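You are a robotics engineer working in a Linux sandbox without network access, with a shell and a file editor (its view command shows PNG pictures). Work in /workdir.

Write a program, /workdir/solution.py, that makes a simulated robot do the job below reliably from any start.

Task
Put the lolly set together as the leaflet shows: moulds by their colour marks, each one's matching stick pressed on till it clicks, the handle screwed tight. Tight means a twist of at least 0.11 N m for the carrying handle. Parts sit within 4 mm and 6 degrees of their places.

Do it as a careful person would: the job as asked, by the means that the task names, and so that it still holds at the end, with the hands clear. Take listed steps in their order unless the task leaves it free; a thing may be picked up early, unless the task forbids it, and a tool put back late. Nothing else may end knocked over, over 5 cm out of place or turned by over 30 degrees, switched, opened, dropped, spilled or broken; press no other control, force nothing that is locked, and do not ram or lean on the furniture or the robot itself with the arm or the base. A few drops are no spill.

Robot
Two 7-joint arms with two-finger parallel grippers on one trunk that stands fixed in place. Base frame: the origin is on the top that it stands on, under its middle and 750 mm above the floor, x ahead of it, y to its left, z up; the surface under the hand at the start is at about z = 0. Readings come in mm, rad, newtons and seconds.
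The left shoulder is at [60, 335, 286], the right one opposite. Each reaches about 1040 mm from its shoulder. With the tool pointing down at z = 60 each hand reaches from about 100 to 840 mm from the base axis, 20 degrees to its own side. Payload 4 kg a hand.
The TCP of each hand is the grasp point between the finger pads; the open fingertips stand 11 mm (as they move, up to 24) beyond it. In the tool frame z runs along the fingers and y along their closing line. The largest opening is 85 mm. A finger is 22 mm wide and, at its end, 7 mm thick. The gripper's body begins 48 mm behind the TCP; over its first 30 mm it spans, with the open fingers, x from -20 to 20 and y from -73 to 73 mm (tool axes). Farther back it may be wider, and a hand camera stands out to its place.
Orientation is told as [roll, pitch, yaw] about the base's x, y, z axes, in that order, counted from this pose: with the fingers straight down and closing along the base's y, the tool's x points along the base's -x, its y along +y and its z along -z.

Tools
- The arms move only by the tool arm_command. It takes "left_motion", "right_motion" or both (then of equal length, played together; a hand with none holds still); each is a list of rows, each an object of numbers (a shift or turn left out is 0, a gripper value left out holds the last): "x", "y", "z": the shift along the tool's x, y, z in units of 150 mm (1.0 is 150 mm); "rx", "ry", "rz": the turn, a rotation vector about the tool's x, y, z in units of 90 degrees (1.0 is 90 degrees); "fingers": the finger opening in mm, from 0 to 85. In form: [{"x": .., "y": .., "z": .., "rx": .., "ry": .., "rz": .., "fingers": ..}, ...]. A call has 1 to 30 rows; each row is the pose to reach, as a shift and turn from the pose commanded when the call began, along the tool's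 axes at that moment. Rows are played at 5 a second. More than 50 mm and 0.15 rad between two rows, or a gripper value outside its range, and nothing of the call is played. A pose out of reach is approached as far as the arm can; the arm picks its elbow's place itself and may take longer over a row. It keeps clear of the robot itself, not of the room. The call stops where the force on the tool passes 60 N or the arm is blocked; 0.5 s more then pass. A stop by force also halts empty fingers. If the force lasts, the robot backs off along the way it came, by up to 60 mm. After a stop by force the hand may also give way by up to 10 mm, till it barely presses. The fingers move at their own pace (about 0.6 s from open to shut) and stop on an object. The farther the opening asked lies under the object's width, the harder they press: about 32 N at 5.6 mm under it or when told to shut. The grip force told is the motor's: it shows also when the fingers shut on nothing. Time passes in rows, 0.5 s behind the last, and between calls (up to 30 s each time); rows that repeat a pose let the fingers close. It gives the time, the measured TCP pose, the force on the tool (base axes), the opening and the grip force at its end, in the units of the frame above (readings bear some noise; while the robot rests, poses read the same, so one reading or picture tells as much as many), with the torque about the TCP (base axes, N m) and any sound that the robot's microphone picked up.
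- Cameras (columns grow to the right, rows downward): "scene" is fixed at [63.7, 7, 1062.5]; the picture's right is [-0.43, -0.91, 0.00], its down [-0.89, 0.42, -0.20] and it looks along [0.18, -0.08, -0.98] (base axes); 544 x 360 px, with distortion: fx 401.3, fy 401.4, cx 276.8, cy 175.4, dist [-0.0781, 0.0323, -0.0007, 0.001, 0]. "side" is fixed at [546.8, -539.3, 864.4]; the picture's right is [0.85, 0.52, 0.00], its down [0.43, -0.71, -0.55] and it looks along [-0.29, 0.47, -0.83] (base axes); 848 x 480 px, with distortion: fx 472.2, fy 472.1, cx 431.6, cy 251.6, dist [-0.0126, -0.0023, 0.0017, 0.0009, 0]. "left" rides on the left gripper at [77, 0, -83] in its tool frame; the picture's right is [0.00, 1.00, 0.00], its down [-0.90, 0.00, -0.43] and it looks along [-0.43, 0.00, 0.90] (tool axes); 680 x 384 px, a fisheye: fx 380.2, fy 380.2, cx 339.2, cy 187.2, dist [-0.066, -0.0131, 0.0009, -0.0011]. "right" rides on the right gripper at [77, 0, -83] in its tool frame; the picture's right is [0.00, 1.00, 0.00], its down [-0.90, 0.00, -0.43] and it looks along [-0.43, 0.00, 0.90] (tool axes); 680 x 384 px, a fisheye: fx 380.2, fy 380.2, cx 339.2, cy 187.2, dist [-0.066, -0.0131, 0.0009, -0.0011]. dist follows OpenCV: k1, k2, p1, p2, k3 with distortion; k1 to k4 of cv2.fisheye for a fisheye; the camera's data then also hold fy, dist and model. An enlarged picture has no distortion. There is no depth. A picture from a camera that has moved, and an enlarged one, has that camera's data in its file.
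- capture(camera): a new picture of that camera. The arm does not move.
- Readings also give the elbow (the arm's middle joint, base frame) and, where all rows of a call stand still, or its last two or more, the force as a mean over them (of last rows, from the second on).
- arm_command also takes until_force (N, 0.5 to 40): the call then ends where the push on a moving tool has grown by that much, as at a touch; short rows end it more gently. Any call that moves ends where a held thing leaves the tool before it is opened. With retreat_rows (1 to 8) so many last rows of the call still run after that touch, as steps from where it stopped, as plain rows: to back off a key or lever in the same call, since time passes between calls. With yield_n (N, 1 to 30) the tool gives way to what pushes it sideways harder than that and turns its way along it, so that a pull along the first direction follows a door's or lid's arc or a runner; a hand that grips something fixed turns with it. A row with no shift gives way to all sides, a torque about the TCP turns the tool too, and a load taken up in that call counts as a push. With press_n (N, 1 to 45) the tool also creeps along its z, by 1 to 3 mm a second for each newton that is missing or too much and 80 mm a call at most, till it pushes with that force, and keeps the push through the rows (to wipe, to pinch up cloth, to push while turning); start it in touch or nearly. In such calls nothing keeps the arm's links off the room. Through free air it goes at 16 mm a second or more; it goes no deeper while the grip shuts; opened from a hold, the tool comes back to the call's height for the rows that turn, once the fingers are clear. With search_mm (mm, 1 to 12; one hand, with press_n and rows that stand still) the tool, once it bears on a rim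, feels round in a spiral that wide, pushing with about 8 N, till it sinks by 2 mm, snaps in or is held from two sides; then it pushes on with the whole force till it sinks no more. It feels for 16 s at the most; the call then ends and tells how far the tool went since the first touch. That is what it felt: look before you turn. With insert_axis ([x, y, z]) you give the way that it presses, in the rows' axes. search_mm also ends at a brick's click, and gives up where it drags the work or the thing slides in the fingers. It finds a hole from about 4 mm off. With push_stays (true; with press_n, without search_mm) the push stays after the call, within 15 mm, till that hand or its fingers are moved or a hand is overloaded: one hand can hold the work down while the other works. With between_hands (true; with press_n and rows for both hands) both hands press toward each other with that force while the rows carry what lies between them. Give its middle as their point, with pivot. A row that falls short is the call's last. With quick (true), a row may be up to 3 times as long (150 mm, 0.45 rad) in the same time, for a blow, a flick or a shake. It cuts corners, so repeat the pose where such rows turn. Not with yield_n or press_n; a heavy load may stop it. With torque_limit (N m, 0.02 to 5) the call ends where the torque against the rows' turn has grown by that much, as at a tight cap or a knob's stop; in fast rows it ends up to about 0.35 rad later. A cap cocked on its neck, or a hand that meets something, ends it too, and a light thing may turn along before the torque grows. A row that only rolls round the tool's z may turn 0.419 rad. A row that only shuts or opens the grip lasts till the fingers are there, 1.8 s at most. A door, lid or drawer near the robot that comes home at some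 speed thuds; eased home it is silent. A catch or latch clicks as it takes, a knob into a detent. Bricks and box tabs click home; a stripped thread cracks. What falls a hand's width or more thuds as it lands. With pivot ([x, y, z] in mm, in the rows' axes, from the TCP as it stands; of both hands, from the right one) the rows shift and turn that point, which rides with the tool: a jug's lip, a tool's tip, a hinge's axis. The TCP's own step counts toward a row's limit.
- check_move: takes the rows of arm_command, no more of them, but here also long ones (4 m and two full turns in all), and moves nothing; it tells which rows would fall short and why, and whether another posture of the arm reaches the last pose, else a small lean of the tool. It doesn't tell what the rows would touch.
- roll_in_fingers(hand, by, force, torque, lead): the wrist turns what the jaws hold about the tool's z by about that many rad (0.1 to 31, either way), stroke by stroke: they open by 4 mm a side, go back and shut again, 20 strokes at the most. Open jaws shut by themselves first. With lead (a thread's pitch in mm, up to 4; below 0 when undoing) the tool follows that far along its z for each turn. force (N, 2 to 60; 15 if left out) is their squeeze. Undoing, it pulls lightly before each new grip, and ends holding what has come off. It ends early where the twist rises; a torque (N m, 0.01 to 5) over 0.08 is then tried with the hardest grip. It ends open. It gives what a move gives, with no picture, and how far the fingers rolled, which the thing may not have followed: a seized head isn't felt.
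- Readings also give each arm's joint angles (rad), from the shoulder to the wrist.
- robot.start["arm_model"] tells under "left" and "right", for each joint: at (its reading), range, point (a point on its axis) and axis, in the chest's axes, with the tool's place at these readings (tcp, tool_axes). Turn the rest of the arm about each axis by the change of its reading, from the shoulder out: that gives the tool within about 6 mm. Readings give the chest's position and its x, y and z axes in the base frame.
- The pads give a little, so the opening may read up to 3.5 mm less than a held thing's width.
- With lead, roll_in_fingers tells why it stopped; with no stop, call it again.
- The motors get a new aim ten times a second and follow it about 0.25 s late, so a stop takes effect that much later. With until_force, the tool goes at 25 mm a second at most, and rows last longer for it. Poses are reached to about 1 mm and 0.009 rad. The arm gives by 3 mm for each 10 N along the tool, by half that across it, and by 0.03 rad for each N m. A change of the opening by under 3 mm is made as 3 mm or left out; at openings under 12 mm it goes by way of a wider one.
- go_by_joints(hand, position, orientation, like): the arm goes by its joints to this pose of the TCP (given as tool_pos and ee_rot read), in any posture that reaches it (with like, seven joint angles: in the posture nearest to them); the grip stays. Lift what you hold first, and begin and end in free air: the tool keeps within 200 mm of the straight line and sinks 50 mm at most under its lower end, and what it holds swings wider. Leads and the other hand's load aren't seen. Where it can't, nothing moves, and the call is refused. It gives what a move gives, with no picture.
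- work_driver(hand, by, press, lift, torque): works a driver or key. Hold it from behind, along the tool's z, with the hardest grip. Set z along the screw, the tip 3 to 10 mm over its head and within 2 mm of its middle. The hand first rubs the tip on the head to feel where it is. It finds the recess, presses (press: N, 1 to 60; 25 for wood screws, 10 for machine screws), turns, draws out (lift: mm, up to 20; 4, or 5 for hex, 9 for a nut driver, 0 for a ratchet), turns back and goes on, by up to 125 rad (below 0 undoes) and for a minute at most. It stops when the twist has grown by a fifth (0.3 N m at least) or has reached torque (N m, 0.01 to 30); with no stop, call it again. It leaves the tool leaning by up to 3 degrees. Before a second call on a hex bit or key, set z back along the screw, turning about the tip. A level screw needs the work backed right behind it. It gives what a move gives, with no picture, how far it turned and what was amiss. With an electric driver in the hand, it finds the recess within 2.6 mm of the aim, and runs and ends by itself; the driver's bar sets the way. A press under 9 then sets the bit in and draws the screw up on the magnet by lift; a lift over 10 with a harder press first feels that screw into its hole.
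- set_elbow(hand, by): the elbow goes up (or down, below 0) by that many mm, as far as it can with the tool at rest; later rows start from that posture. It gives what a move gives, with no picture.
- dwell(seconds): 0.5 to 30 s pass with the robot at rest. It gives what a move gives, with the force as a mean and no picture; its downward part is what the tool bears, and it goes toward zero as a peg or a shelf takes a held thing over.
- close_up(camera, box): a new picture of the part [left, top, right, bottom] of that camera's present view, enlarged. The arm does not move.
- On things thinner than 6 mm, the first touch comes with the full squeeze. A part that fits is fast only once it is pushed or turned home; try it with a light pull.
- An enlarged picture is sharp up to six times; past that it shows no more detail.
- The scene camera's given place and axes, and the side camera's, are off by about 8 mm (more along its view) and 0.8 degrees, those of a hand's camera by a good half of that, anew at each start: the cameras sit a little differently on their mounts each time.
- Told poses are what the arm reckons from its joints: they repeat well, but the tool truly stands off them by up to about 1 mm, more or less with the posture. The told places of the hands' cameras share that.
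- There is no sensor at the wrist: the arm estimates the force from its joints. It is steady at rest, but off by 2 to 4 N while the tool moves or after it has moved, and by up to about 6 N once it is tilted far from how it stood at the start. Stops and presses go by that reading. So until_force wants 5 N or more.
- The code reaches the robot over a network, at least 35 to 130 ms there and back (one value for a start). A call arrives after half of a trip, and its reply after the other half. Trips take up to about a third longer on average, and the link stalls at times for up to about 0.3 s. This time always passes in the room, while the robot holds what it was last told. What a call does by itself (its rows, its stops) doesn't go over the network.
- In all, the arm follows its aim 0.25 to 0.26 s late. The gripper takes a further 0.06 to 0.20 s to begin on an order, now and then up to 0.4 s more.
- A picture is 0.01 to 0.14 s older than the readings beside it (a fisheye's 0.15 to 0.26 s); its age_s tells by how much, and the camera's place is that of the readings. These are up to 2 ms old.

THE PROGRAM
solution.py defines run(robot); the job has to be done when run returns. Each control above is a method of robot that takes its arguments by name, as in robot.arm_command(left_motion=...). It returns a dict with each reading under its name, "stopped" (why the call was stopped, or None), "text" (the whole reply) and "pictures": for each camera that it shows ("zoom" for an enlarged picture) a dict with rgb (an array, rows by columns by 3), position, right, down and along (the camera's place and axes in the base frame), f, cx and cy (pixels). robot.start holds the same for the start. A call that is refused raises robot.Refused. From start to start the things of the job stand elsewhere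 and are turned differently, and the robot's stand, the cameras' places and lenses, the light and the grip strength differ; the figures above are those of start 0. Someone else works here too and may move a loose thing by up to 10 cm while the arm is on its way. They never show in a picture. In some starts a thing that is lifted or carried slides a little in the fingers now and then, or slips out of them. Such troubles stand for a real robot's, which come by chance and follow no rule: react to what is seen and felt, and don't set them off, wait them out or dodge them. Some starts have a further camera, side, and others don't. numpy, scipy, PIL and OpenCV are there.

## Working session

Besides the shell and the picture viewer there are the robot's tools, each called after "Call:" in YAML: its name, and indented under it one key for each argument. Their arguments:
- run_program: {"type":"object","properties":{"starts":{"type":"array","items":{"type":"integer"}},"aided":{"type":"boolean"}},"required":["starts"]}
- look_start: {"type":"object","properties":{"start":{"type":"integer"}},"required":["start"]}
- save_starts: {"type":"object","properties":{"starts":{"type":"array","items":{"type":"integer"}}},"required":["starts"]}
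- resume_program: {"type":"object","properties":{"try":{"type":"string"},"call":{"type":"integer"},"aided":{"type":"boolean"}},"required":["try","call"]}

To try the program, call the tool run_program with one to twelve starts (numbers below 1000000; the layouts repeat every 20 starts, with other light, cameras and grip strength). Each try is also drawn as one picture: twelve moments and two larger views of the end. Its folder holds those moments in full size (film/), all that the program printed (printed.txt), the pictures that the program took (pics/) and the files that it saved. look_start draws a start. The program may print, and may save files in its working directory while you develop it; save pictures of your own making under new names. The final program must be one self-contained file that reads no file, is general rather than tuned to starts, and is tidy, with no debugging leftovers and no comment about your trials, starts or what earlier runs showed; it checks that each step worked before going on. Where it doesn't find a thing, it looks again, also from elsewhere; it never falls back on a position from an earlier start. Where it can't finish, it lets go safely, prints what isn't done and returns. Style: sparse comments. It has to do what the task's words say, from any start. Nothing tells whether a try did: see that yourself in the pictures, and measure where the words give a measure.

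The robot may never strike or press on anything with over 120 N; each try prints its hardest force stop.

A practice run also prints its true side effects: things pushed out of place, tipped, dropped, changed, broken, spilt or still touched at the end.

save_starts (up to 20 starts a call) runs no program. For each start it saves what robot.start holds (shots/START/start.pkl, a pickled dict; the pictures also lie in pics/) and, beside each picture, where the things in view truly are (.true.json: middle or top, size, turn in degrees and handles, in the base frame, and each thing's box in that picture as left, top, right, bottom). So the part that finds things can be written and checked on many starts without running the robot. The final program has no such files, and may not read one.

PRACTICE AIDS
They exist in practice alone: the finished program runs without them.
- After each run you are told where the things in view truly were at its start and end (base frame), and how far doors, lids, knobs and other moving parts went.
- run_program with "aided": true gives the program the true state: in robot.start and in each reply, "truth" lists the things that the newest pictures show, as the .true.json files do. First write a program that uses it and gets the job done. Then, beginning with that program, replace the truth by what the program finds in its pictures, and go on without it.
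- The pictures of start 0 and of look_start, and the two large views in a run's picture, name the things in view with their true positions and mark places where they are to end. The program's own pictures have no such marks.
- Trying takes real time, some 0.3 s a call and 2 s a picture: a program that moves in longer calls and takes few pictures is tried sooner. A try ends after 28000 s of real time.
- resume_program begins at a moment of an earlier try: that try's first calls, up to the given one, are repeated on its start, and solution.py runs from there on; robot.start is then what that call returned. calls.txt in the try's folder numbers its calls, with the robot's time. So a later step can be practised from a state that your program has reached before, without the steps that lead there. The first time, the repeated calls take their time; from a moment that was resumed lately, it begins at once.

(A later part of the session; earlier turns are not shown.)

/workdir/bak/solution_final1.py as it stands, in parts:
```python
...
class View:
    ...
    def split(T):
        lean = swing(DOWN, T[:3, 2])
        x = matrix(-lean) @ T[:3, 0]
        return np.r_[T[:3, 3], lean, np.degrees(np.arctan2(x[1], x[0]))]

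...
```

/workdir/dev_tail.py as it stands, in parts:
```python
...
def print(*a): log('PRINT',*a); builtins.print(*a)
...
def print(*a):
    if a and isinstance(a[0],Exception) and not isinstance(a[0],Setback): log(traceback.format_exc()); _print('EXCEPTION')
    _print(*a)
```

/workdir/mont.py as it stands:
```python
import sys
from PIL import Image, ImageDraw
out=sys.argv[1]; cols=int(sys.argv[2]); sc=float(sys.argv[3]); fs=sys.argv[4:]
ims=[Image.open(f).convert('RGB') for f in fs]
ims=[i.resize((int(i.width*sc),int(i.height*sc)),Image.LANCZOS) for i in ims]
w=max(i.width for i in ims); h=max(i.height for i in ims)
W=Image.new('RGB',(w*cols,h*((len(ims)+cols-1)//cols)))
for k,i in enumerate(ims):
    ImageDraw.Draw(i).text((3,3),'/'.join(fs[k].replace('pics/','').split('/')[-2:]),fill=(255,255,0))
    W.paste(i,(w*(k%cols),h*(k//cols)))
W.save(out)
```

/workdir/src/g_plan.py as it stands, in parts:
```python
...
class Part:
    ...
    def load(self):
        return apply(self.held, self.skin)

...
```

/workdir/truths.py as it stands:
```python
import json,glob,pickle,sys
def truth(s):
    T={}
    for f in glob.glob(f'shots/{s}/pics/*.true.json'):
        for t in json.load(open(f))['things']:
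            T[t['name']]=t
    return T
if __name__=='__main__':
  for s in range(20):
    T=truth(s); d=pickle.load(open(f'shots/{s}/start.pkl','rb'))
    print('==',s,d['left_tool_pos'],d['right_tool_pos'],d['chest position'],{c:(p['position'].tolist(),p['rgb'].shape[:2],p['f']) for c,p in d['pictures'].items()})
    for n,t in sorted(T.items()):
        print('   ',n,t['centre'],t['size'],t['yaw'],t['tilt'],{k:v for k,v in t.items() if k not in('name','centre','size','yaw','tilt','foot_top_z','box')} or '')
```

Call:
run_program:
  starts: [331]
  aided: true

```text
start 331: the program ran to its end; ended at 941 s after 475 calls; force stops 0; side effects: none; picture: runs/034_start331/film.png
truly, at the start (base frame, mm): lolly stand middle [274.0, -71.0, 35.0], turned -100.0 degrees; red lolly mould middle [313.0, -365.0, 53.0], turned -90.0 degrees; orange lolly mould middle [342.0, -481.0, 53.0], turned 0.0 degrees; yellow lolly mould middle [398.0, 453.0, 18.0], turned -165.0 degrees; green lolly mould middle [368.0, 249.0, 53.0], turned -154.0 degrees; blue lolly mould middle [339.0, -186.0, 20.0], turned 76.0 degrees; purple lolly mould middle [317.0, 271.0, 53.0], turned -87.0 degrees; red lolly stick middle [227.0, 195.0, 75.0], turned -87.0 degrees; orange lolly stick middle [224.0, 267.0, 75.0], turned -87.0 degrees; yellow lolly stick middle [220.0, -365.0, 75.0], turned -90.0 degrees; green lolly stick middle [220.0, -437.0, 75.0], turned -90.0 degrees; blue lolly stick middle [221.0, 339.0, 75.0], turned -87.0 degrees; purple lolly stick middle [220.0, -293.0, 75.0], turned -90.0 degrees; carrying handle middle [433.0, -219.0, 16.0], turned 53.0 degrees; lid middle [550.0, 240.0, 201.0], turned -78.0 degrees; almond drink carton middle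 [550.0, 240.0, 102.0], turned -78.0 degrees
truly, at the end (base frame, mm): lolly stand middle [275.0, -71.0, 35.0], turned -100.0 degrees; red lolly mould middle [318.0, -9.0, 51.0], turned 80.0 degrees; orange lolly mould middle [306.0, -77.0, 51.0], turned 80.0 degrees; yellow lolly mould middle [294.0, -143.0, 51.0], turned 80.0 degrees; green lolly mould middle [256.0, 1.0, 51.0], turned 80.0 degrees; blue lolly mould middle [243.0, -64.0, 51.0], turned 80.0 degrees; purple lolly mould middle [230.0, -132.0, 51.0], turned 80.0 degrees; red lolly stick middle [317.0, -9.0, 86.0], turned 80.0 degrees; orange lolly stick middle [306.0, -77.0, 86.0], turned 80.0 degrees; yellow lolly stick middle [294.0, -144.0, 86.0], turned 80.0 degrees; green lolly stick middle [256.0, 2.0, 86.0], turned 80.0 degrees; blue lolly stick middle [243.0, -65.0, 86.0], turned -100.0 degrees; purple lolly stick middle [230.0, -132.0, 86.0], turned -100.0 degrees; carrying handle middle [275.0, -71.0, 122.0], turned 172.0 degrees; lid middle [550.0, 240.0, 201.0], turned -78.0 degrees; lid middle [600.0, 380.0, 109.0], turned -82.0 degrees
the fingers did not get hold of the handle
The lolly set is put together.
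```

```bash
cd /workdir
./lg 034_start331 '== handle' 110 | cut -c1-200 | head -120
cat > solution.py <<'E'
import numpy as np
def run(robot):
    s=robot.start
    print(s['text'])
    print(s['stopped'])
    r=robot.dwell(seconds=0.5)
    print({k:v for k,v in r.items() if 'joint' in k or 'elbow' in k or 'tool_pos' in k or 'ee_rot' in k})
E
python - <<'E'
import pickle
s=pickle.load(open('/workdir/shots/0/start.pkl','rb'))
for h in('left','right'):
    m=s['arm_model'][h]
    print(h, type(m), m if not isinstance(m,dict) else {k:v for k,v in m.items()})
E
```

```text
== handle
 grip 4.6 right w12+26 lean0 z76 final0
#379 t677 right=14 [441.4, -209.4, 204.6] F[2, 0, 2] g38.4/0 
#380 t682 right=11 until=10 [440.9, -209, 90.8] F[-1, -1, 2] g38.4/0 
 look_at 1 q0.97 [ 432.7 -218.8 16.5] yaw -129.4 tilt 89.9 TRUE [433, -219, 16] yaw 54 tilt 90 
#382 t683 right=2 [441, -208.3, 73.2] F[0, -1, 3] g38.4/0 
#383 t686 right=11 until=7 [441.7, -208.1, 32.6] F[0, -2, 3] g38.4/1 
#384 t688 right=2 [441.7, -208, 32] F[0, -2, 0] g0/26 
PRINT the fingers did not get hold of the handle
#385 t689 right=2 [441.7, -208.1, 32] F[0, -2, 0] g8/0 
#386 t692 right=13 [442.2, -208.5, 210.4] F[0, -2, 0] g8/0 
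#388 t697 right=16 [490.1, -289.9, 308] F[1, -1, 1] g84.8/0 
#391 t701 right=14 [426.3, -218.1, 304.2] F[1, -2, 0] g84.8/0 
#394 t704 right=14 [439.6, -125.9, 309.4] F[0, 1, 1] g84.8/0 
 track_stand True q0.87 [274.3 -71.5 0. ] yaw -10.2 tilt 0 TRUE [274, -71, 35] yaw -100 tilt 0 
 find_in_seat None q0.87 None TRUE [428, -176, 11] yaw -127 tilt 84 
 search handle q0.56 [ 428.1 -176. 11.5] yaw -37 tilt 84.5 cpu4
#397 t713 right=19 [324.7, -112.8, 309.2] F[2, 0, 2] g84.8/0 
#400 t717 right=17 [269.1, -78.1, 358.6] F[1, -2, 0] g84.8/0 
#403 t721 right=17 [223.8, -29.3, 309.4] F[1, 0, 2] g84.8/0 
 track_stand True q0.95 [274.6 -71.9 0. ] yaw -10.3 tilt 0 TRUE [274, -71, 35] yaw -100 tilt 0 
 find_in_seat [ 293.6 -144.9 92.2] yaw 80.3 tilt 0.3 q0.89 [ 293.9 -144.5 86. ] yaw 79.7 tilt 0 TRUE [294, -144, 86] yaw 80 tilt 0 
 find_in_seat [306.3 -78.4 92.7] yaw 80.1 tilt 0.5 q0.80 [306.1 -77.6 86. ] yaw 79.7 tilt 0 TRUE [306, -78, 86] yaw 80 tilt 0 
 find_in_seat [317.6 -10.4 92.5] yaw 79.6 tilt 0.3 q0.93 [318.2 -10.7 86. ] yaw 79.7 tilt 0 TRUE [317, -10, 86] yaw 80 tilt 0 
 find_in_seat [ 230.5 -132.9 92.3] yaw 80 tilt 0.2 q0.87 [ 231. -133.1 86. ] yaw 79.7 tilt 0 TRUE [230, -132, 86] yaw -100 tilt 0 
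 find_in_seat [242.6 -66. 92.5] yaw 80.4 tilt 0.2 q0.84 [243.1 -66.2 86. ] yaw 79.7 tilt 0 TRUE [242, -65, 86] yaw -100 tilt 0 
 find_in_seat [255.8 0.7 92.7] yaw 80.4 tilt 0.8 q0.90 [255.2 0.7 86. ] yaw 79.7 tilt 0 TRUE [256, 2, 86] yaw 80 tilt 1 
 inspect q0.90 [274.6 -71.9 0. ] yaw -10.3 tilt 0 TRUE [274, -71, 35] yaw -100 tilt 0 
== handle
 grip 4.3 right w12+26 lean6 z76 final0
#406 t726 right=8 [418.3, -168.9, 205.8] F[0, 0, 0] g38.4/0 
#407 t731 right=11 until=10 [418.4, -169.1, 88.3] F[2, 0, 2] g38.4/0 
 look_at 2.7 q0.99 [ 427.7 -175.5 12.6] yaw -37 tilt 83.7 TRUE [428, -176, 11] yaw -127 tilt 84 
#409 t732 right=2 [418.5, -168.2, 70.4] F[0, -1, 1] g38.4/0 
#410 t736 right=11 until=7 [418.5, -168.2, 29] F[-1, 2, 2] g38.4/0 
#411 t738 right=2 [418.4, -169.4, 29.3] F[-1, 2, 1] g11.6/32 
#412 t740 right=9 [417.7, -168, 104.2] F[-1, -1, 0] g11.6/33 
#414 t743 right=12 [413.5, -168.9, 178.3] F[1, 1, 0] g11.6/32 
#415 t746 right=12 [410.6, -170.2, 184.4] F[1, 0, 1] g11.6/33 
#417 t752 left_=20 [414.1, 18.9, 271.6] F[1, 2, 0] g85.3/0 
#421 t757 left_=20 [378.5, 400.1, 327.9] F[0, 1, 2] g85.3/0 
 show q0.86 [ 397.5 -171.1 167.5] yaw 43.8 tilt 90 d[-0.3 0.7 1.6] r[-0.2 0.4 -0.1] TRUE [397, -171, 168] yaw 90 tilt 91 
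#423 t762 right=17 [410.9, -176.5, 183.7] F[3, 0, 2] g11.6/32 
#425 t765 left_=12 [411.5, -3.4, 246.4] F[0, 2, -2] g52.4/0 
#426 t767 left_=5 [411.5, -80.4, 210] F[-1, 2, 0] g52.4/0 
#428 t768 left_=2 [411.8, -89.4, 206.1] F[0, 3, -1] g52.4/0 
#429 t771 left_=10 until=7 [410.9, -121.7, 190.8] F[-1, 3, 0] g52.4/0 
#430 t773 left_=2 [410.8, -121.6, 190.9] F[0, 2, 0] g30.8/32 
#431 t774 right=2 [410.9, -176.5, 183.6] F[3, -1, 2] g34.4/0 
#432 t777 right=10 [410.8, -296.4, 287.4] F[0, 1, 3] g34.4/0 
#434 t781 right=17 [381, -461, 330.7] F[-1, 0, 2] g34.4/0 
#436 t785 left_=12 [410.8, -109.5, 247.6] F[1, 0, 3] g30.8/32 
#438 t790 right=20 [410.9, -298.9, 300.2] F[3, -2, 4] g85.3/0 
#442 t795 right=20 [380, -448.9, 329.5] F[1, -1, 1] g85.3/0 
 show q0.94 [ 410.2 -111. 180.3] yaw -90.2 tilt 0.9 d[-0.1 0.7 0.5] r[-0.4 -0.2 -0. ] TRUE [411, -110, 180] yaw -180 tilt 1 
#444 t798 left_=8 [274.2, -71.5, 282] F[1, 0, 1] g30.8/33 
 look_in_hand True q0.98 [274.5 -72.1 214.7] yaw -100.2 tilt 0.2 d[0.2 0.1 0.2] r[-0. 0.3 -0. ] TRUE [275, -71, 214] yaw 170 tilt 0 
 track_stand True q1.00 [274.2 -72.4 0. ] yaw -10.5 tilt 0 TRUE [274, -71, 35] yaw -100 tilt 0 
#447 t799 left_=2 [274.5, -71.6, 281.9] F[1, 1, 1] g30.8/33 
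#448 t804 left_=13 until=8 [275.4, -63.2, 211] F[1, 0, 2] g30.8/33 
#449 t806 left_=9 until=6 [275.9, -63.1, 199.1] F[1, 1, 2] g30.8/33 STOP 6: touch 
#450 t807 left_=6 [273.5, -71.7, 204.1] F[0, 2, 1] g30.8/33 
#451 t809 left_=8 until=6 [273.9, -71.6, 195.2] F[0, 2, 3] g30.8/33 STOP 7: touch 
#452 t874 hand=left by=31 lead=2 torqu=0.17 [274, -71.2, 190.5] F[0, 1, 0] g45.6/0 fingers rolled: 17.104|strokes: 6
#453 t899 hand=left by=31 lead=2 torqu=0.17 [273.5, -71.5, 190.4] F[1, 0, 1] g45.6/0 STOP the twist at the wrist rose to the torque asked for fingers rolled: 1.239|strokes: 3
#454 t910 hand=left by=31 lead=2 torqu=0.19 [274.1, -71.4, 190.4] F[0, 1, 2] g46.1/0 STOP the twist at the wrist rose to the torque asked for fingers rolled: 0.035|strokes: 2
#455 t911 left_=2 [274.1, -71.4, 190.4] F[0, 1, 2] g46.1/0 
#456 t913 left_=6 [274, -71.4, 251.2] F[1, 0, 0] g46.1/0 
 track_stand True q1.00 [274.6 -71.7 0. ] yaw -10.4 tilt 0 TRUE [275, -71, 35] yaw -100 tilt 0 
 find_in_seat [274.1 -71.6 59.6] yaw -10.4 tilt 0.1 q0.94 [275.3 -70.5 123.2] yaw 4.1 tilt 1.2 TRUE [275, -71, 122] yaw 172 tilt 0 
#459 t917 left_=14 [328.1, 173.8, 296.3] F[0, 0, 1] g46.1/0 
#460 t920 left_=13 [380.5, 400.6, 329.7] F[0, 0, 2] g46.1/0 
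#462 t924 right=10 [324.9, -113, 309.6] F[0, -2, 1] g85.3/0 
#465 t928 right=17 [269.6, -78.1, 359.3] F[1, -2, -1] g85.3/0 
#468 t932 right=17 [223.7, -29.9, 309] F[0, -2, 3] g85.3/0 
 track_stand True q0.97 [274.7 -71.6 0. ] yaw -10.2 tilt 0 TRUE [275, -71, 35] yaw -100 tilt 0 
 find_in_seat [ 293.9 -144.5 92.1] yaw 80.2 tilt 0.2 q0.89 [ 294.1 -144.2 86. ] yaw 79.8 tilt 0 TRUE [294, -144, 86] yaw 80 tilt 0 
 find_in_seat [306.5 -78. 92.2] yaw 79.9 tilt 0.6 q0.67 [306.2 -77.2 86. ] yaw 79.8 tilt 0 TRUE [306, -77, 86] yaw 80 tilt 0 
 find_in_seat [317.7 -9.9 92.2] yaw 79.6 tilt 0.2 q0.93 [318.2 -10.3 86. ] yaw 79.8 tilt 0 TRUE [317, -9, 86] yaw 80 tilt 0 
 find_in_seat [ 230.7 -132.6 92.2] yaw 80 tilt 0.3 q0.87 [ 231.1 -132.8 86. ] yaw 79.8 tilt 0 TRUE [230, -132, 86] yaw -100 tilt 0 
 find_in_seat [242.8 -65.5 92.6] yaw 80.3 tilt 0.2 q0.66 [243.2 -65.9 86. ] yaw 79.8 tilt 0 TRUE [243, -65, 86] yaw -100 tilt 0 
 find_in_seat [255.8 1.1 92.4] yaw 80.5 tilt 0.8 q0.88 [255.2 1. 86. ] yaw 79.8 tilt 0 TRUE [256, 2, 86] yaw 80 tilt 1 
 find_in_seat [274.3 -71.3 59.2] yaw -9.5 tilt 0.2 q0.95 [274.7 -71.6 122. ] yaw -10.2 tilt 0 TRUE [275, -71, 122] yaw 172 tilt 0 
 inspect q0.95 [274.7 -71.6 0. ] yaw -10.2 tilt 0 TRUE [275, -71, 35] yaw -100 tilt 0 
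#471 t938 right=21 [380.5, -400, 331.3] F[-1, -1, 1] g85.3/0 
#473 t939 left_=3 [380.3, 399.4, 330] F[0, 1, 2] g84.8/0 
#475 t941 right=3 [380.3, -399.8, 330.2] F[0, -2, 0] g85.3/0 
PRINT The lolly set is put together.
cpu 89.601552696
left <class 'dict'> {'at': [-0.03368, 0.34575, -0.64682, 1.60954, 0.21555, 1.25611, 2.49041], 'range': [[-3.05433, 3.05433], [-2.19911, 2.19911], [-3.05433, 3.05433], [0.03491, 2.53073], [-3.05433, 3.05433], [-2.04204, 2.04204], [-3.05433, 3.05433]], 'point': [[60.0, 330.0, -128.3], [59.8, 335.4, 0.0], [130.9, 344.1, 198.0], [198.7, 341.3, 397.2], [353.0, 215.9, 334.5], [433.1, 154.6, 302.1], [433.3, 154.1, 134.6]], 'axis': [[0.0, 0.0, -1.0], [-0.0337, 0.9994, 0.0], [0.3388, 0.0114, 0.9408], [0.5398, 0.8166, -0.2043], [0.7569, -0.5771, -0.3068], [0.6061, 0.7954, -0.0007], [0.0018, -0.0023, -1.0]], 'slides': [False, False, False, False, False, False, False], 'tcp': [433.6, 153.7, -7.4], 'tool_axes': [[-1.0, 0.0, -0.0018], [0.0, 1.0, -0.0023], [0.0018, -0.0023, -1.0]]}
right <class 'dict'> {'at': [2.14675, -0.48084, 1.35071, 1.64742, 0.46897, 1.60239, 2.33473], 'range': [[-3.05433, 3.05433], [-2.19911, 2.19911], [-3.05433, 3.05433], [0.03491, 2.53073], [-3.05433, 3.05433], [-2.04204, 2.04204], [-3.05433, 3.05433]], 'point': [[60.0, -330.0, -128.3], [64.5, -327.1, 0.0], [122.9, -405.2, 186.6], [171.7, -483.0, 376.0], [311.7, -328.7, 385.7], [384.8, -252.2, 389.2], [384.9, -252.0, 221.7]], 'axis': [[0.0, 0.0, 1.0], [-0.8387, -0.5446, 0.0], [-0.2519, 0.388, -0.8866], [-0.6543, 0.6068, 0.4514], [-0.6917, -0.7214, -0.0328], [-0.7218, 0.6921, -0.0003], [-0.0011, -0.0007, 1.0]], 'slides': [False, False, False, False, False, False, False], 'tcp': [385.0, -251.8, 79.7], 'tool_axes': [[-1.0, 0.0005, -0.0011], [0.0005, 1.0, 0.0007], [0.0011, 0.0007, -1.0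]]}
```

Call:
resume_program:
  try: "033_start331"
  call: 508

```text
start 331: the program ran to its end; ended at 1036 s after 1 calls; force stops 0; side effects: none; picture: runs/035_start331/film.png
truly, at the start (base frame, mm): lolly stand middle [274.0, -71.0, 35.0], turned -100.0 degrees; red lolly mould middle [313.0, -365.0, 53.0], turned -90.0 degrees; orange lolly mould middle [342.0, -481.0, 53.0], turned 0.0 degrees; yellow lolly mould middle [398.0, 453.0, 18.0], turned -165.0 degrees; green lolly mould middle [368.0, 249.0, 53.0], turned -154.0 degrees; blue lolly mould middle [339.0, -186.0, 20.0], turned 76.0 degrees; purple lolly mould middle [317.0, 271.0, 53.0], turned -87.0 degrees; red lolly stick middle [227.0, 195.0, 75.0], turned -87.0 degrees; orange lolly stick middle [224.0, 267.0, 75.0], turned -87.0 degrees; yellow lolly stick middle [220.0, -365.0, 75.0], turned -90.0 degrees; green lolly stick middle [220.0, -437.0, 75.0], turned -90.0 degrees; blue lolly stick middle [221.0, 339.0, 75.0], turned -87.0 degrees; purple lolly stick middle [220.0, -293.0, 75.0], turned -90.0 degrees; carrying handle middle [433.0, -219.0, 16.0], turned 53.0 degrees; lid middle [550.0, 240.0, 201.0], turned -78.0 degrees; almond drink carton middle [550.0, 240.0, 102.0], turned -78.0 degrees
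truly, at the end (base frame, mm): lolly stand middle [274.0, -71.0, 35.0], turned -100.0 degrees; red lolly mould middle [318.0, -11.0, 51.0], turned 80.0 degrees; orange lolly mould middle [306.0, -77.0, 51.0], turned 79.0 degrees; yellow lolly mould middle [294.0, -144.0, 51.0], turned 79.0 degrees; green lolly mould middle [255.0, 1.0, 51.0], turned 80.0 degrees; blue lolly mould middle [243.0, -65.0, 51.0], turned 80.0 degrees; purple lolly mould middle [231.0, -134.0, 51.0], turned 80.0 degrees; red lolly stick middle [318.0, -10.0, 86.0], turned 80.0 degrees; orange lolly stick middle [306.0, -77.0, 86.0], turned 79.0 degrees; yellow lolly stick middle [293.0, -145.0, 86.0], turned 80.0 degrees; green lolly stick middle [255.0, 2.0, 86.0], turned 80.0 degrees; blue lolly stick middle [243.0, -65.0, 86.0], turned -100.0 degrees; purple lolly stick middle [231.0, -133.0, 86.0], turned -100.0 degrees; carrying handle middle [274.0, -71.0, 122.0], turned -92.0 degrees; lid middle [550.0, 240.0, 201.0], turned -78.0 degrees; lid middle [600.0, 380.0, 109.0], turned -82.0 degrees
time: 1034.4
left_tool_pos: [381.1, 399.8, 328.9]
left_ee_rot: [0.003, 0.002, 3.138]
left_contact_force: [0.0, 0.1, 2.3]
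left_mean force: [0.04, 0.0, 2.3]
left_ft_torque: [-0.14, -0.14, -0.06]
left_finger_gap: 85.3
left_grip_force: 0.0
left_joint angles: [-0.089, 0.047, 0.14, 1.74, -0.01, 1.353, 0.234]
left_elbow: [80.1, 337.0, 706.2]
right_tool_pos: [273.5, -71.6, 193.2]
right_ee_rot: [-0.026, -0.029, 1.547]
right_contact_force: [0.7, -1.2, 0.9]
right_mean force: [0.69, -1.26, 0.99]
right_ft_torque: [0.21, 0.06, -0.04]
right_finger_gap: 46.8
right_grip_force: 0.2
right_joint angles: [1.573, 0.225, 0.833, 2.084, -0.22, 0.876, -2.213]
right_elbow: [66.9, -231.2, 695.0]
chest position: [0.1, 0.0, 285.8]
chest axes: [[1.0, 0.0, 0.0], [0.0, 1.0, 0.0], [0.0, 0.0, 1.0]]
fingers rolled: 8.412
strokes: 5
stopped: the twist at the wrist rose to the torque asked for
the twist at the wrist rose to the torque asked for
{'left_tool_pos': [381.1, 399.8, 328.9], 'left_ee_rot': [0.003, 0.002, 3.138], 'left_joint angles': [-0.089, 0.047, 0.14, 1.74, -0.01, 1.353, 0.234], 'left_elbow': [80.1, 337.0, 706.2], 'right_tool_pos': [273.5, -71.7, 193.2], 'right_ee_rot': [-0.026, -0.029, 1.547], 'right_joint angles': [1.573, 0.225, 0.833, 2.084, -0.22, 0.876, -2.213], 'right_elbow': [66.9, -231.2, 695.0]}
```

```bash
cd /workdir && ls runs/033_start331/film | head -30; ls runs/033_start331/pics | tail -5; tail -c 900 $(ls runs/033_start331/pics/*.json | tail -1); echo; python mont.py pics/m.png 2 1 $(ls runs/033_start331/film/*.* | grep -v json | tail -5 | head -4); cat dev.py | head -60
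```

```text
00_0s.png
01_36s.png
02_60s.png
03_126s.png
04_187s.png
05_239s.png
06_337s.png
07_422s.png
08_583s.png
09_806s.png
10_896s.png
11_1096s.png
545_zoom.png
552_zoom.json
552_zoom.png
553_zoom.json
553_zoom.png
{"position": [196.9, -61.8, 365.9], "right": [0.1747, 0.9843, 0.0233], "down": [0.8833, -0.1671, 0.4382], "along": [0.4352, -0.056, -0.8986], "f": 407.9, "cx": 340.3, "cy": 411.5, "age_s": 0.166}
import glob,pickle,time,sys
for _f in sorted(glob.glob('/workdir/src/*.py')): exec(compile(open(_f).read(),_f,'exec'))
from PIL import Image
from truths import truth
np.set_printoptions(suppress=True,precision=2,linewidth=200)
def loadv(f,mounts):
    p=pickle.load(open(f,'rb')); v=View(p,mounts[p['hand']],p['read'][p['hand']+'_finger_gap']); v.name=f.split('/')[-1][:-4]; v.hand=p['hand']; v.p={k:x for k,x in p.items() if k!='rgb'}; return v
def desc(T):
    return '%s yaw %.1f tilt %.1f'%(T[:3,3].round(1),np.degrees(np.arctan2(T[1,0],T[0,0])),tilt(T))
def draw(view,items,crop=None,size=None,pad=25):
    im=np.clip(view.rgb,0,255).astype('u1').copy(); o=np.zeros(2); k=1
    if crop is not None:
        uv=view.project(crop); c=(uv.min(0)+uv.max(0))/2; r=np.ptp(uv,axis=0).max()/2+pad; o=c-r; k=(size or 400)/(2*r)
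        im=cv2.warpAffine(im,np.array([[k,0,-k*o[0]],[0,k,-k*o[1]]]),(size or 400,)*2,flags=cv2.INTER_CUBIC)
    for shape,T in items:
        for u in outline(shape,T,view,spacing=6/k)[1]: cv2.circle(im,tuple(np.round((u-o)*k*16).astype(int)),14,(0,255,255),-1,cv2.LINE_AA,4)
    return im
def save(ims,cols,f='/workdir/pics/m.png'):
    ims=list(ims)
    while len(ims)%cols: ims.append(ims[0]*0)
    Image.fromarray(np.vstack([np.hstack(ims[i:i+cols]) for i in range(0,len(ims),cols)])).save(f)
def setup(s,run='005'):
    m={h:np.eye(4) for h in HANDS}; D=f'/workdir/runs/{run}_start{s}/'
    sv=[loadv(f,m) for f in sorted(glob.glob(D+'s[lr]?.pkl'))]
    T,c=max((spot_stand(v) for v in sv[:3]),key=lambda r:len(r[1])); c=[c[k] for k in range(6)]
    S={h:calibrate([v for v in sv if v.hand==h],T,c) for h in HANDS}
    return m,S,c,sv,D
import json,os
def _all(f):
    f=open(f,'rb'); L=[]
    try:
        while 1: L.append(pickle.load(f))
    except Exception: return L
class Run:
    """Run('009_start1'): .view(n) picture of call n, .job(n) state at the last wrapped step that began at or before call n, .tool(n,h), .true(n,name)"""
    def __init__(s,name):
        s.d=f'/workdir/runs/{name}/'; s.L=_all(s.d+'rec.pkl'); s.S=_all(s.d+'state.pkl'); s.mounts=s.S[-1][3] if s.S else {h:np.eye(4) for h in HANDS}
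        s.pic=dict(zip([k for k in range(1,len(s.L)) if s.L[k][0]=='close_up' and not isinstance(s.L[k][2],str)],sorted(glob.glob(s.d+'pics/*zoom.png'),key=lambda f:int(f.split('/')[-1].split('_')[0]))))
    def read(s,n):
        n=min(n,len(s.L)-1)
        while n and (isinstance(s.L[n][2],str) or 'left_tool_pos' not in s.L[n][2]): n-=1
        return s.L[n][2] if n else s.L[0]
    def tool(s,n,h):
        r=s.read(n); return pose(Rotation.from_euler('xyz',r[h+'_ee_rot']).as_matrix()@TOOL_AT_REST,r[h+'_tool_pos'])
    def view(s,n):
        h=s.L[n][1]['camera']; v=View({**s.L[n][2]['pictures']['zoom'],'rgb':np.array(Image.open(s.pic[n]).convert('RGB'))},s.mounts[h],s.read(n)[h+'_finger_gap']); v.hand=h; v.n=n; return v
    def true(s,n,name): return [(t['name'],t['centre'],t['yaw'],t['tilt']) for t in s.L[n][2].get('truth') or [] if all(w in t['name'] for w in name.split())]
    def job(s,n,step=None):
        class Rb: start=s.L[0]
        j=Job(Rb); j.arms.readings=s.read(n); j.arms.mounts=s.mounts
        for e in s.S:
            if e[0]>n: break
            if e[7] is not None: j.clutter=e[7]
            if step and e[1]!=step: continue
            j.stand,j.colours,j.racks=e[4:7]
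            for p,d in zip(j.parts,e[8]): vars(p).update(d)
            j.part=next((p for p in j.parts if p.name==e[2]),None)
        j.by={p.name:p for p in j.parts}; return j
```

View /workdir/pics/m.png

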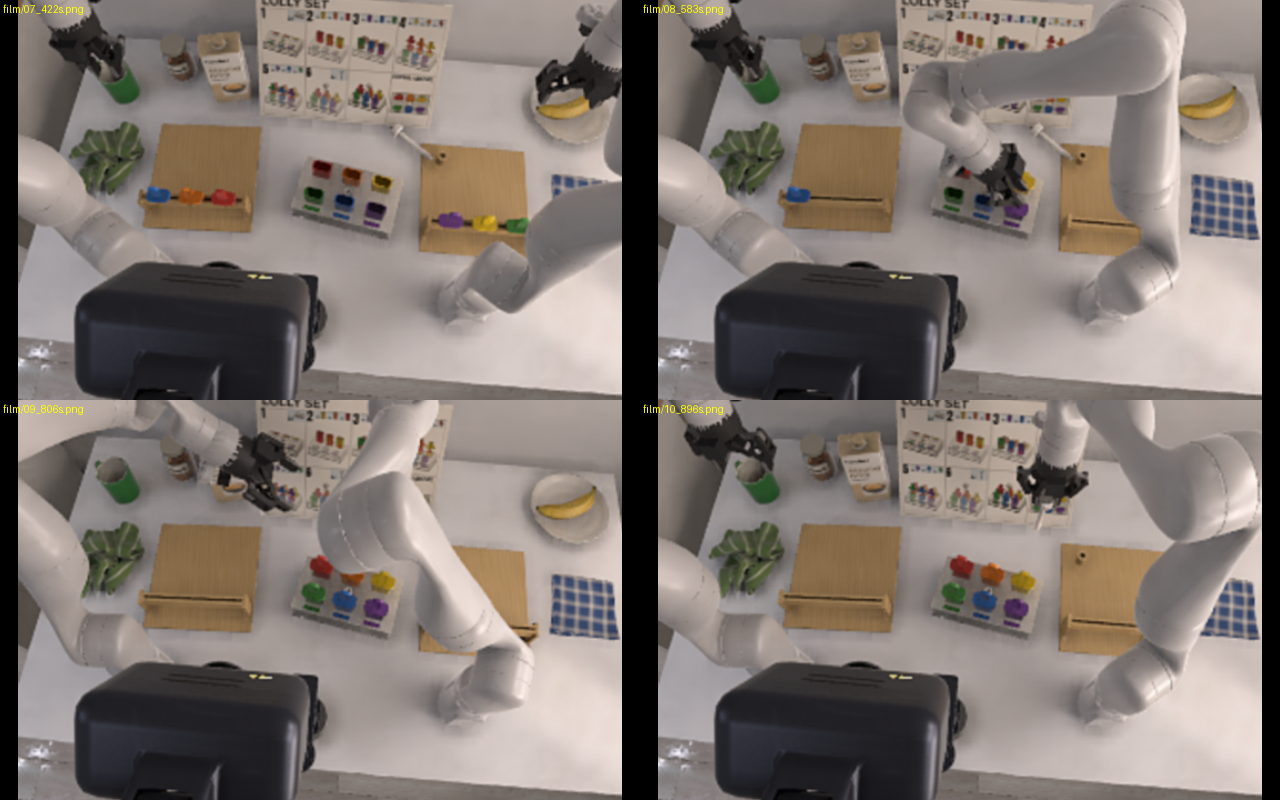

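Call:
resume_program:
  try: "033_start331"
  call: 506

```text
start 331: the program ran to its end; ended at 916 s after 1 calls; force stops 0; side effects: lolly handle is still touched; picture: runs/036_start331/film.png
truly, at the start (base frame, mm): lolly stand middle [274.0, -71.0, 35.0], turned -100.0 degrees; red lolly mould middle [313.0, -365.0, 53.0], turned -90.0 degrees; orange lolly mould middle [342.0, -481.0, 53.0], turned 0.0 degrees; yellow lolly mould middle [398.0, 453.0, 18.0], turned -165.0 degrees; green lolly mould middle [368.0, 249.0, 53.0], turned -154.0 degrees; blue lolly mould middle [339.0, -186.0, 20.0], turned 76.0 degrees; purple lolly mould middle [317.0, 271.0, 53.0], turned -87.0 degrees; red lolly stick middle [227.0, 195.0, 75.0], turned -87.0 degrees; orange lolly stick middle [224.0, 267.0, 75.0], turned -87.0 degrees; yellow lolly stick middle [220.0, -365.0, 75.0], turned -90.0 degrees; green lolly stick middle [220.0, -437.0, 75.0], turned -90.0 degrees; blue lolly stick middle [221.0, 339.0, 75.0], turned -87.0 degrees; purple lolly stick middle [220.0, -293.0, 75.0], turned -90.0 degrees; carrying handle middle [433.0, -219.0, 16.0], turned 53.0 degrees; lid middle [550.0, 240.0, 201.0], turned -78.0 degrees; almond drink carton middle [550.0, 240.0, 102.0], turned -78.0 degrees
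truly, at the end (base frame, mm): lolly stand middle [274.0, -71.0, 35.0], turned -100.0 degrees; red lolly mould middle [318.0, -11.0, 51.0], turned 80.0 degrees; orange lolly mould middle [306.0, -77.0, 51.0], turned 79.0 degrees; yellow lolly mould middle [294.0, -144.0, 51.0], turned 79.0 degrees; green lolly mould middle [255.0, 1.0, 51.0], turned 80.0 degrees; blue lolly mould middle [243.0, -65.0, 51.0], turned 80.0 degrees; purple lolly mould middle [231.0, -133.0, 51.0], turned 80.0 degrees; red lolly stick middle [318.0, -10.0, 86.0], turned 80.0 degrees; orange lolly stick middle [306.0, -77.0, 86.0], turned 79.0 degrees; yellow lolly stick middle [293.0, -145.0, 86.0], turned 80.0 degrees; green lolly stick middle [255.0, 2.0, 86.0], turned 80.0 degrees; blue lolly stick middle [243.0, -65.0, 86.0], turned -100.0 degrees; purple lolly stick middle [231.0, -133.0, 86.0], turned -100.0 degrees; carrying handle middle [274.0, -71.0, 128.0], turned -98.0 degrees; lid middle [550.0, 240.0, 201.0], turned -78.0 degrees; lid middle [600.0, 380.0, 109.0], turned -82.0 degrees
time: 914.6
left_tool_pos: [381.1, 399.8, 328.9]
left_ee_rot: [0.003, 0.002, 3.138]
left_contact_force: [0.1, 0.1, 2.6]
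left_ft_torque: [-0.15, -0.15, -0.07]
left_finger_gap: 85.3
left_grip_force: 0.1
left_joint angles: [-0.089, 0.047, 0.14, 1.74, -0.01, 1.353, 0.234]
left_elbow: [80.0, 337.0, 706.0]
right_tool_pos: [272.7, -71.6, 199.5]
right_ee_rot: [0.03, -0.005, -0.174]
right_contact_force: [-2.2, -1.6, 0.9]
right_ft_torque: [0.2, -0.26, -0.02]
right_finger_gap: 31.2
right_grip_force: 33.0
right_joint angles: [0.77, 0.187, -0.115, 2.039, 0.016, 0.89, 2.075]
right_elbow: [118.9, -279.9, 698.9]
right joints allow a turn about the tool's z of: [6.283, -1.047]
chest position: [0.1, 0.0, 285.8]
chest axes: [[1.0, 0.0, 0.0], [0.0, 1.0, 0.0], [0.0, 0.0, 1.0]]
stopped in row 7 (right hand): the force on the tool changed by as much as was asked; the commanded pose now lies on the row's line, as far along as the tool got
stopped in row 7 (right hand): the force on the tool changed by as much as was asked; the commanded pose now lies on the row's line, as far along as the tool got
{'left_tool_pos': [381.1, 399.8, 328.9], 'left_ee_rot': [0.003, 0.002, 3.138], 'left_joint angles': [-0.089, 0.047, 0.14, 1.74, -0.01, 1.353, 0.234], 'left_elbow': [80.0, 337.0, 706.0], 'right_tool_pos': [272.7, -71.6, 199.5], 'right_ee_rot': [0.03, -0.005, -0.174], 'right_joint angles': [0.77, 0.187, -0.115, 2.039, 0.016, 0.89, 2.075], 'right_elbow': [118.9, -279.9, 698.9]}
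```

```bash
cd /workdir && cp bak/solution_final1.py solution.py
cat > t30.py <<'E'
import glob,pickle,sys,numpy as np
def _all(f):
    f=open(f,'rb'); L=[]
    try:
        while 1: L.append(pickle.load(f))
    except Exception: return L
for d in sorted(sum((glob.glob(f'runs/{r}_*/rec.pkl') for r in sys.argv[1:]),[])):
    L=_all(d); prev=L[0]; out=[]
    for e in L[1:]:
        if isinstance(e[2],str):
            out.append('REF:'+e[0]); continue
        if e[0]=='roll_in_fingers':
            h=e[1]['hand']; r=e[2]
            if not any('j7' in o for o in out): out.append('%s %s j7=%.1f e%s'%(h[0],np.round(prev[h+'_tool_pos'][:2]).astype(int),prev[h+'_joint angles'][6],np.round(prev[h+'_elbow']).astype(int)))
            t={l.split(':')[0]:l.split(':')[1].strip() for l in r['text'].split('\n') if ':' in l}
            out.append('> %.1f/%s e%s'%(float(t.get('fingers rolled',0)),t.get('strokes'),np.round(r[h+'_elbow'][:2]).astype(int)))
        if 'left_tool_pos' in e[2]: prev=e[2]
    print(d.split('/')[1],*out)
E
python t30.py 024 025 026 028 029 030 031 034 | cut -c1-190 | head -70
```

```text
024_start110 l [301 -89] j7=-1.6 e[102 110 642] > 18.0/6 e[326 210] > 0.6/2 e[197 165] > 0.0/2 e[200 167]
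024_start111 l [274 -71] j7=-1.7 e[ 90 137 658] > 18.0/6 e[320 225] > 0.5/2 e[185 187] > 0.0/2 e[188 188]
024_start112 l [289   7] j7=-1.7 e[142 218 683] > 18.0/6 e[338 301] > 0.6/2 e[189 244] > 0.0/2 e[191 244]
024_start113 l [286 -19] j7=-0.9 e[120 185 676] > 17.5/6 e[369 280] > 1.2/3 e[278 263] > 0.0/2 e[282 264]
024_start114 l [312   6] j7=-1.8 e[131 197 679] > 18.0/6 e[323 295] > 0.6/2 e[191 233] > 0.0/2 e[193 235]
024_start115 l [299   1] j7=1.7 e[202 251 674] > 14.5/6 e[348 302] > 3.8/4 e[209 250] > 0.0/2 e[212 252]
024_start116 l [281 -64] j7=-0.0 e[128 159 664] > 16.4/6 e[337 231] > 2.1/3 e[255 213] > 0.0/2 e[260 215]
024_start117 l [274  79] j7=1.1 e[127 278 698] > 14.3/6 e[199 323] > 4.4/4 e[186 317] > 0.0/2 e[190 319]
024_start118 l [280 -31] j7=-1.8 e[106 169 672] > 18.0/6 e[318 261] > 0.6/2 e[182 213] > 0.0/2 e[184 214]
024_start119 r [285 -21] j7=-1.9 e[ 139 -233  688] > 14.7/6 e[-22 -23] > 3.8/4 e[  88 -187] > 0.0/2 e[  88 -187]
025_start100 l [296 -61] j7=-1.8 e[ 95 129 654] > 18.0/6 e[320 237] > 0.5/2 e[190 189] > 0.0/2 e[194 189]
025_start101 l [242 -56] j7=-1.5 e[114 177 674] > 18.0/6 e[359 227] > 0.5/2 e[198 203] > 0.0/2 e[201 205]
025_start102 l [297 106] j7=1.7 e[148 307 697] > 14.8/6 e[383 408] > 3.8/4 e[176 328] > 0.0/2 e[178 330]
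025_start103 l [288  18] j7=-0.9 e[140 229 686] > 17.5/6 e[379 315] > 1.2/3 e[276 297] > 0.0/2 e[282 300]
025_start104 l [287 -58] j7=-1.3 e[ 96 137 658] > 17.8/6 e[336 237] > 0.7/2 e[199 198] > 0.0/2 e[203 201]
025_start105 l [298  -8] j7=-0.2 e[145 202 678] > 16.8/6 e[368 289] > 1.7/3 e[256 259] > 0.0/2 e[259 261]
025_start106 l [ 286 -116] j7=1.8 e[158 134 645] > 14.3/6 e[324 185] > 4.3/4 e[213 156] > 0.0/2 e[217 157]
025_start107 l [296   1] j7=-1.8 e[111 192 680] > 18.0/6 e[307 292] > 0.8/3 e[225 260] > 0.0/2 e[227 262]
025_start108 REF:arm_command l [ 296 -105] j7=-0.3 e[126 120 644] > 16.6/6 e[328 198] > 2.1/3 e[250 177] > 0.0/2 e[254 178]
025_start109 l [281 -11] j7=-1.6 e[115 193 680] > 18.0/6 e[327 284] > 0.6/2 e[185 232] > 0.0/2 e[188 233]
026_start102 l [298 107] j7=3.1 e[383 408 544] > 3.2/3 e[188 336]
028_start41 l [243 -57] j7=1.6 e[278 231 632] > 14.3/6 e[355 230] > 4.3/4 e[215 217] > 0.0/2 e[218 219]
028_start42 l [300 107] j7=-0.7 e[121 276 699] > 17.5/6 e[393 407] > 1.2/3 e[268 381] > 0.0/2 e[274 383]
028_start44 r [288 -59] j7=-1.2 e[ 116 -245  694] > 15.4/6 e[-13 -43] > 3.4/4 e[  78 -198] > 0.0/2 e[  77 -199]
028_start46
028_start48 l [ 297 -105] j7=-1.5 e[152 133 646] > 17.6/6 e[333 196] > 1.2/3 e[259 177] > 0.0/2 e[263 179]
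028_start49 l [281 -12] j7=-0.8 e[161 219 679] > 17.1/6 e[338 282] > 1.2/3 e[259 264] > 0.0/2 e[264 266]
029_start46
030_start46 r [ 288 -117] j7=2.0 e[ 128 -303  700] > 17.5/6 e[ 111 -283] > 1.2/3 e[ 119 -295] > 0.0/2 e[ 119 -294]
031_start47 l [296   1] j7=-1.8 e[100 184 679] > 18.0/6 e[303 290] > 0.5/3 e[223 260] > 0.0/2 e[228 262]
031_start50 r [299 -91] j7=0.6 e[ 130 -278  697] > 16.1/6 e[ 117 -256] > 2.5/3 e[ 130 -270] > 0.0/2 e[ 130 -269]
031_start53 l [285 -18] j7=-1.8 e[103 177 675] > 18.0/6 e[311 272] > 0.8/3 e[225 244] > 0.0/2 e[230 246]
031_start55 l [299   3] j7=1.3 e[172 231 679] > 15.0/6 e[339 296] > 3.4/4 e[220 257] > 0.0/2 e[224 259]
031_start58 l [284 -25] j7=-1.6 e[ 93 164 671] > 18.0/6 e[322 272] > 0.6/2 e[188 221] > 0.0/2 e[189 221]
031_start68 l [ 298 -104] j7=-1.9 e[138 120 642] > 18.0/6 e[333 198] > 0.5/2 e[203 156] > 0.0/2 e[207 157]
034_start331 l [274 -72] j7=-0.7 e[113 145 660] > 17.1/6 e[327 223] > 1.2/3 e[259 212] > 0.0/2 e[264 214]
```

```bash
cd /workdir
cp -r src bak/src_final1; sed -n 945,990p solution.py; cat ed.py; cat lg; python - <<'E'
import pickle,numpy as np
def _all(f):
    f=open(f,'rb'); L=[]
    try:
        while 1: L.append(pickle.load(f))
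    except Exception: return L
for d in('024_start119','028_start44','031_start50','034_start331'):
    L=_all(f'/workdir/runs/{d}/rec.pkl')
    for k,e in enumerate(L[1:],1):
        if e[0]=='roll_in_fingers':
            h=e[1]['hand']; print(d,k,e[2]['time'],e[2][h+'_joint angles'],e[2][h+'_elbow'],e[2][h+'_ee_rot'],e[2][h+'_tool_pos'],e[2][h+'_finger_gap'])
E
grep -n -A3 '== handle' runs/024_start119/log.txt runs/028_start44/log.txt runs/031_start50/log.txt | cut -c1-150 | head -30
```

```text
        around = np.vstack([ring(r, r, 0) for r in (10, 45, 80)])
        return min(places, key=lambda place: self.depths(place + around, 22).mean() + norm((place - near)[:2]) / 12)


def effort(hand, T):
    """What it costs this hand to come down into the pose."""
    worst = max(strain(hand, shift(z=rise) @ T) for rise in (0, max(0, OVERHEAD - T[2, 3])))
    lean = angle(T[:3, 2], DOWN)
    across = -SIDE[hand] * T[1, 3]
    return 1.5 * worst + 50 * (worst > 1) + (lean / 32) ** 2 + 0.3 * ramp(across, -100, 100) + 4 * ramp(across, 170, 300)


def way_out(T):
    """The most upward direction in which the open fingers slide off what they hold."""
    way = -DOWN - T[2, 1] * T[:3, 1]
    return way / norm(way)


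def placing(hand, grip, width, seats, relief):
    """The cheapest of the seats for a part held in this grip, with its cost."""
    costs = [effort(hand, seat @ grip) + relief.crowding(seat @ grip, width + 6) / 3 for seat in seats]
    return min(costs), seats[int(np.argmin(costs))]


def choose_grip(part, T, seats, relief, limit=40):
    """The best way to pick the part up from pose T."""
    options = []
    for grip in part.grips:
        tool = T @ grip.pose
        slope = abs(90 - angle(tool[:3, 1], DOWN))
        if angle(tool[:3, 2], DOWN) < 62 and slope < 50:
            options += [(grip.cost + 4 * (not grip.final) + effort(hand, tool) + (slope / 30) ** 2, hand, grip) for hand in HANDS]
    best = Plan()
    for cost, hand, grip in sorted(options, key=lambda option: option[0]):
        if cost >= min(best.cost, limit):
            break
        cost += part.penalty(hand, T @ grip.pose) + 20 * ramp(relief.between_fingers(T @ grip.pose, grip.width), 0, 4)
        if grip.final:
            cost += min(placing(hand, grip.pose, grip.width, seats, relief)[0], 7)
        for spare, dearer in ((26, 0), (14, 0.4), (7, 1.5)):
            total = cost + dearer + relief.crowding(T @ grip.pose, grip.width + spare)
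            if total < best.cost:
                best = Plan(total, hand, grip, grip.width + spare)
    return best


def sub(f,a,b):
    f='/workdir/src/'+f.replace('.py','')+'.py'; s=open(f).read(); assert s.count(a)==1,(f,a,s.count(a)); open(f,'w').write(s.replace(a,b))
def between(f,a,b,new):
    f='/workdir/src/'+f.replace('.py','')+'.py'; s=open(f).read(); i=s.index(a); j=s.index(b,i) if b else len(s); open(f,'w').write(s[:i]+new+s[j:])
#!/bin/sh
# lg run from-pattern nlines
grep -m1 -A"$3" -- "$2" /workdir/runs/$1/log.txt | grep -v ' pic ' | sed -e 's/stopped in row//; s/ (\(left\|right\) hand)//; s/  */ /g; s/\.0\b//g' | cut -c1-190
024_start119 392 753.0 [1.869, 0.838, 1.639, 1.916, -0.853, 1.396, -3.058] [-21.8, -22.9, 561.9] [0.0, 0.003, 0.079] [285.4, -20.8, 192.0] 46.1
024_start119 393 791.7 [1.422, 0.346, 0.637, 1.911, -0.251, 0.963, -0.529] [88.0, -187.1, 680.9] [-0.003, -0.002, -3.0] [284.8, -20.8, 190.4] 46.1
024_start119 394 803.5 [1.426, 0.344, 0.641, 1.913, -0.253, 0.962, -0.618] [88.0, -187.1, 680.9] [-0.003, -0.002, -3.091] [284.6, -20.7, 190.3] 46.4
028_start44 703 1285.1 [1.861, 0.763, 1.646, 2.009, -0.801, 1.318, -3.056] [-13.0, -42.9, 585.1] [0.007, 0.008, 0.012] [286.4, -58.3, 190.0] 47.2
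028_start44 704 1322.4 [1.492, 0.309, 0.801, 2.002, -0.288, 0.942, -0.967] [78.2, -198.1, 685.0] [-0.003, -0.011, 2.718] [287.2, -58.4, 188.8] 46.9
028_start44 705 1334.2 [1.496, 0.309, 0.803, 2.002, -0.286, 0.941, -1.033] [76.9, -199.0, 685.0] [-0.004, -0.009, 2.655] [286.9, -58.3, 188.8] 45.8
031_start50 697 1269.0 [0.972, 0.22, 0.218, 2.03, -0.051, 0.895, -2.813] [117.1, -255.9, 695.8] [-0.009, 0.0, 1.056] [299.4, -90.3, 190.8] 47.2
031_start50 698 1295.4 [0.761, 0.222, -0.037, 2.028, 0.024, 0.888, -1.52] [129.7, -270.0, 696.0] [-0.005, 0.011, 2.431] [299.4, -90.8, 189.9] 46.8
031_start50 699 1307.3 [0.777, 0.223, -0.016, 2.026, 0.017, 0.89, -1.646] [130.0, -269.0, 696.0] [-0.004, 0.01, 2.299] [299.8, -91.3, 189.7] 46.0
034_start331 452 874.5 [0.414, 0.766, -1.185, 1.639, 0.757, 1.26, 2.967] [327.0, 223.1, 593.0] [0.015, 0.002, -1.58] [274.0, -71.2, 190.5] 45.6
034_start331 453 898.7 [0.567, 0.592, -0.817, 1.649, 0.492, 1.105, 1.698] [259.0, 211.9, 636.9] [-0.002, -0.018, -0.08] [273.5, -71.5, 190.4] 45.6
034_start331 454 910.3 [0.548, 0.604, -0.852, 1.651, 0.517, 1.11, 1.808] [264.1, 214.1, 634.9] [-0.001, -0.019, -0.211] [274.1, -71.4, 190.4] 46.1
runs/024_start119/log.txt:382:== handle
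runs/024_start119/log.txt-383-   grip 5.8 right w12+26 lean34 z84 final0
runs/024_start119/log.txt-384-#319 t543 right=17 [320.2, -56.8, 265.5] F[0, -2, -1] g38.0/0  
runs/024_start119/log.txt-385-#320 t547 right=17 [408.0, -129.6, 221.1] F[-2, -1, 1] g38.0/0  
--
runs/024_start119/log.txt:479:== handle
runs/024_start119/log.txt-480-#418 t835 right=13 [285.6, -20.5, 309.5] F[0, -2, 2] g85.3/0  
runs/024_start119/log.txt-481-#419 t838 right=13 [337.5, -58.3, 309.9] F[1, -2, 1] g85.3/0  
runs/024_start119/log.txt-482-#420 pic r
--
runs/028_start44/log.txt:714:== handle
runs/028_start44/log.txt-715-   grip 5.7 right w12+26 lean16 z55 final0
runs/028_start44/log.txt-716-#629 t1093 right=15 [420.4, -148.4, 209.6] F[-1, -2, 1] g37.4/0  
runs/028_start44/log.txt-717-#630 t1099 right=11 until=10 [419.9, -148.3, 87.3] F[0, -2, 0] g37.4/0  
--
runs/028_start44/log.txt:782:== handle
runs/028_start44/log.txt-783-   grip 0.1 right w32+26 lean0 z114 final1
runs/028_start44/log.txt-784-#696 t1207 right=12 [263.1, -39.3, 282.2] F[-1, -1, -1] g58.4/0  
runs/028_start44/log.txt-785-#697 t1210 right=11 [287.8, -58.6, 256.8] F[-1, -1, -1] g58.4/0  
--
runs/031_start50/log.txt:627:== handle
runs/031_start50/log.txt-628-   grip 4.7 right w12+26 lean7 z84 final0
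runs/031_start50/log.txt-629-#583 t995 right=16 [402.2, -386.8, 207.3] F[0, 0, -1] g38.0/0  
runs/031_start50/log.txt-630-#584 t1000 right=10 until=10 [401.0, -386.5, 98.1] F[0, 0, 0] g38.0/0  
--
runs/031_start50/log.txt:674:== handle
runs/031_start50/log.txt-675-   grip 6.3 right w12+26 lean24 z87 final0
runs/031_start50/log.txt-676-#625 t1070 right=10 [449.8, -269.7, 208.2] F[0, -1, 0] g38.5/0  
runs/031_start50/log.txt-677-#626 t1075 right=11 until=10 [449.1, -269.8, 93.3] F[1, 1, 0] g38.5/0  
```

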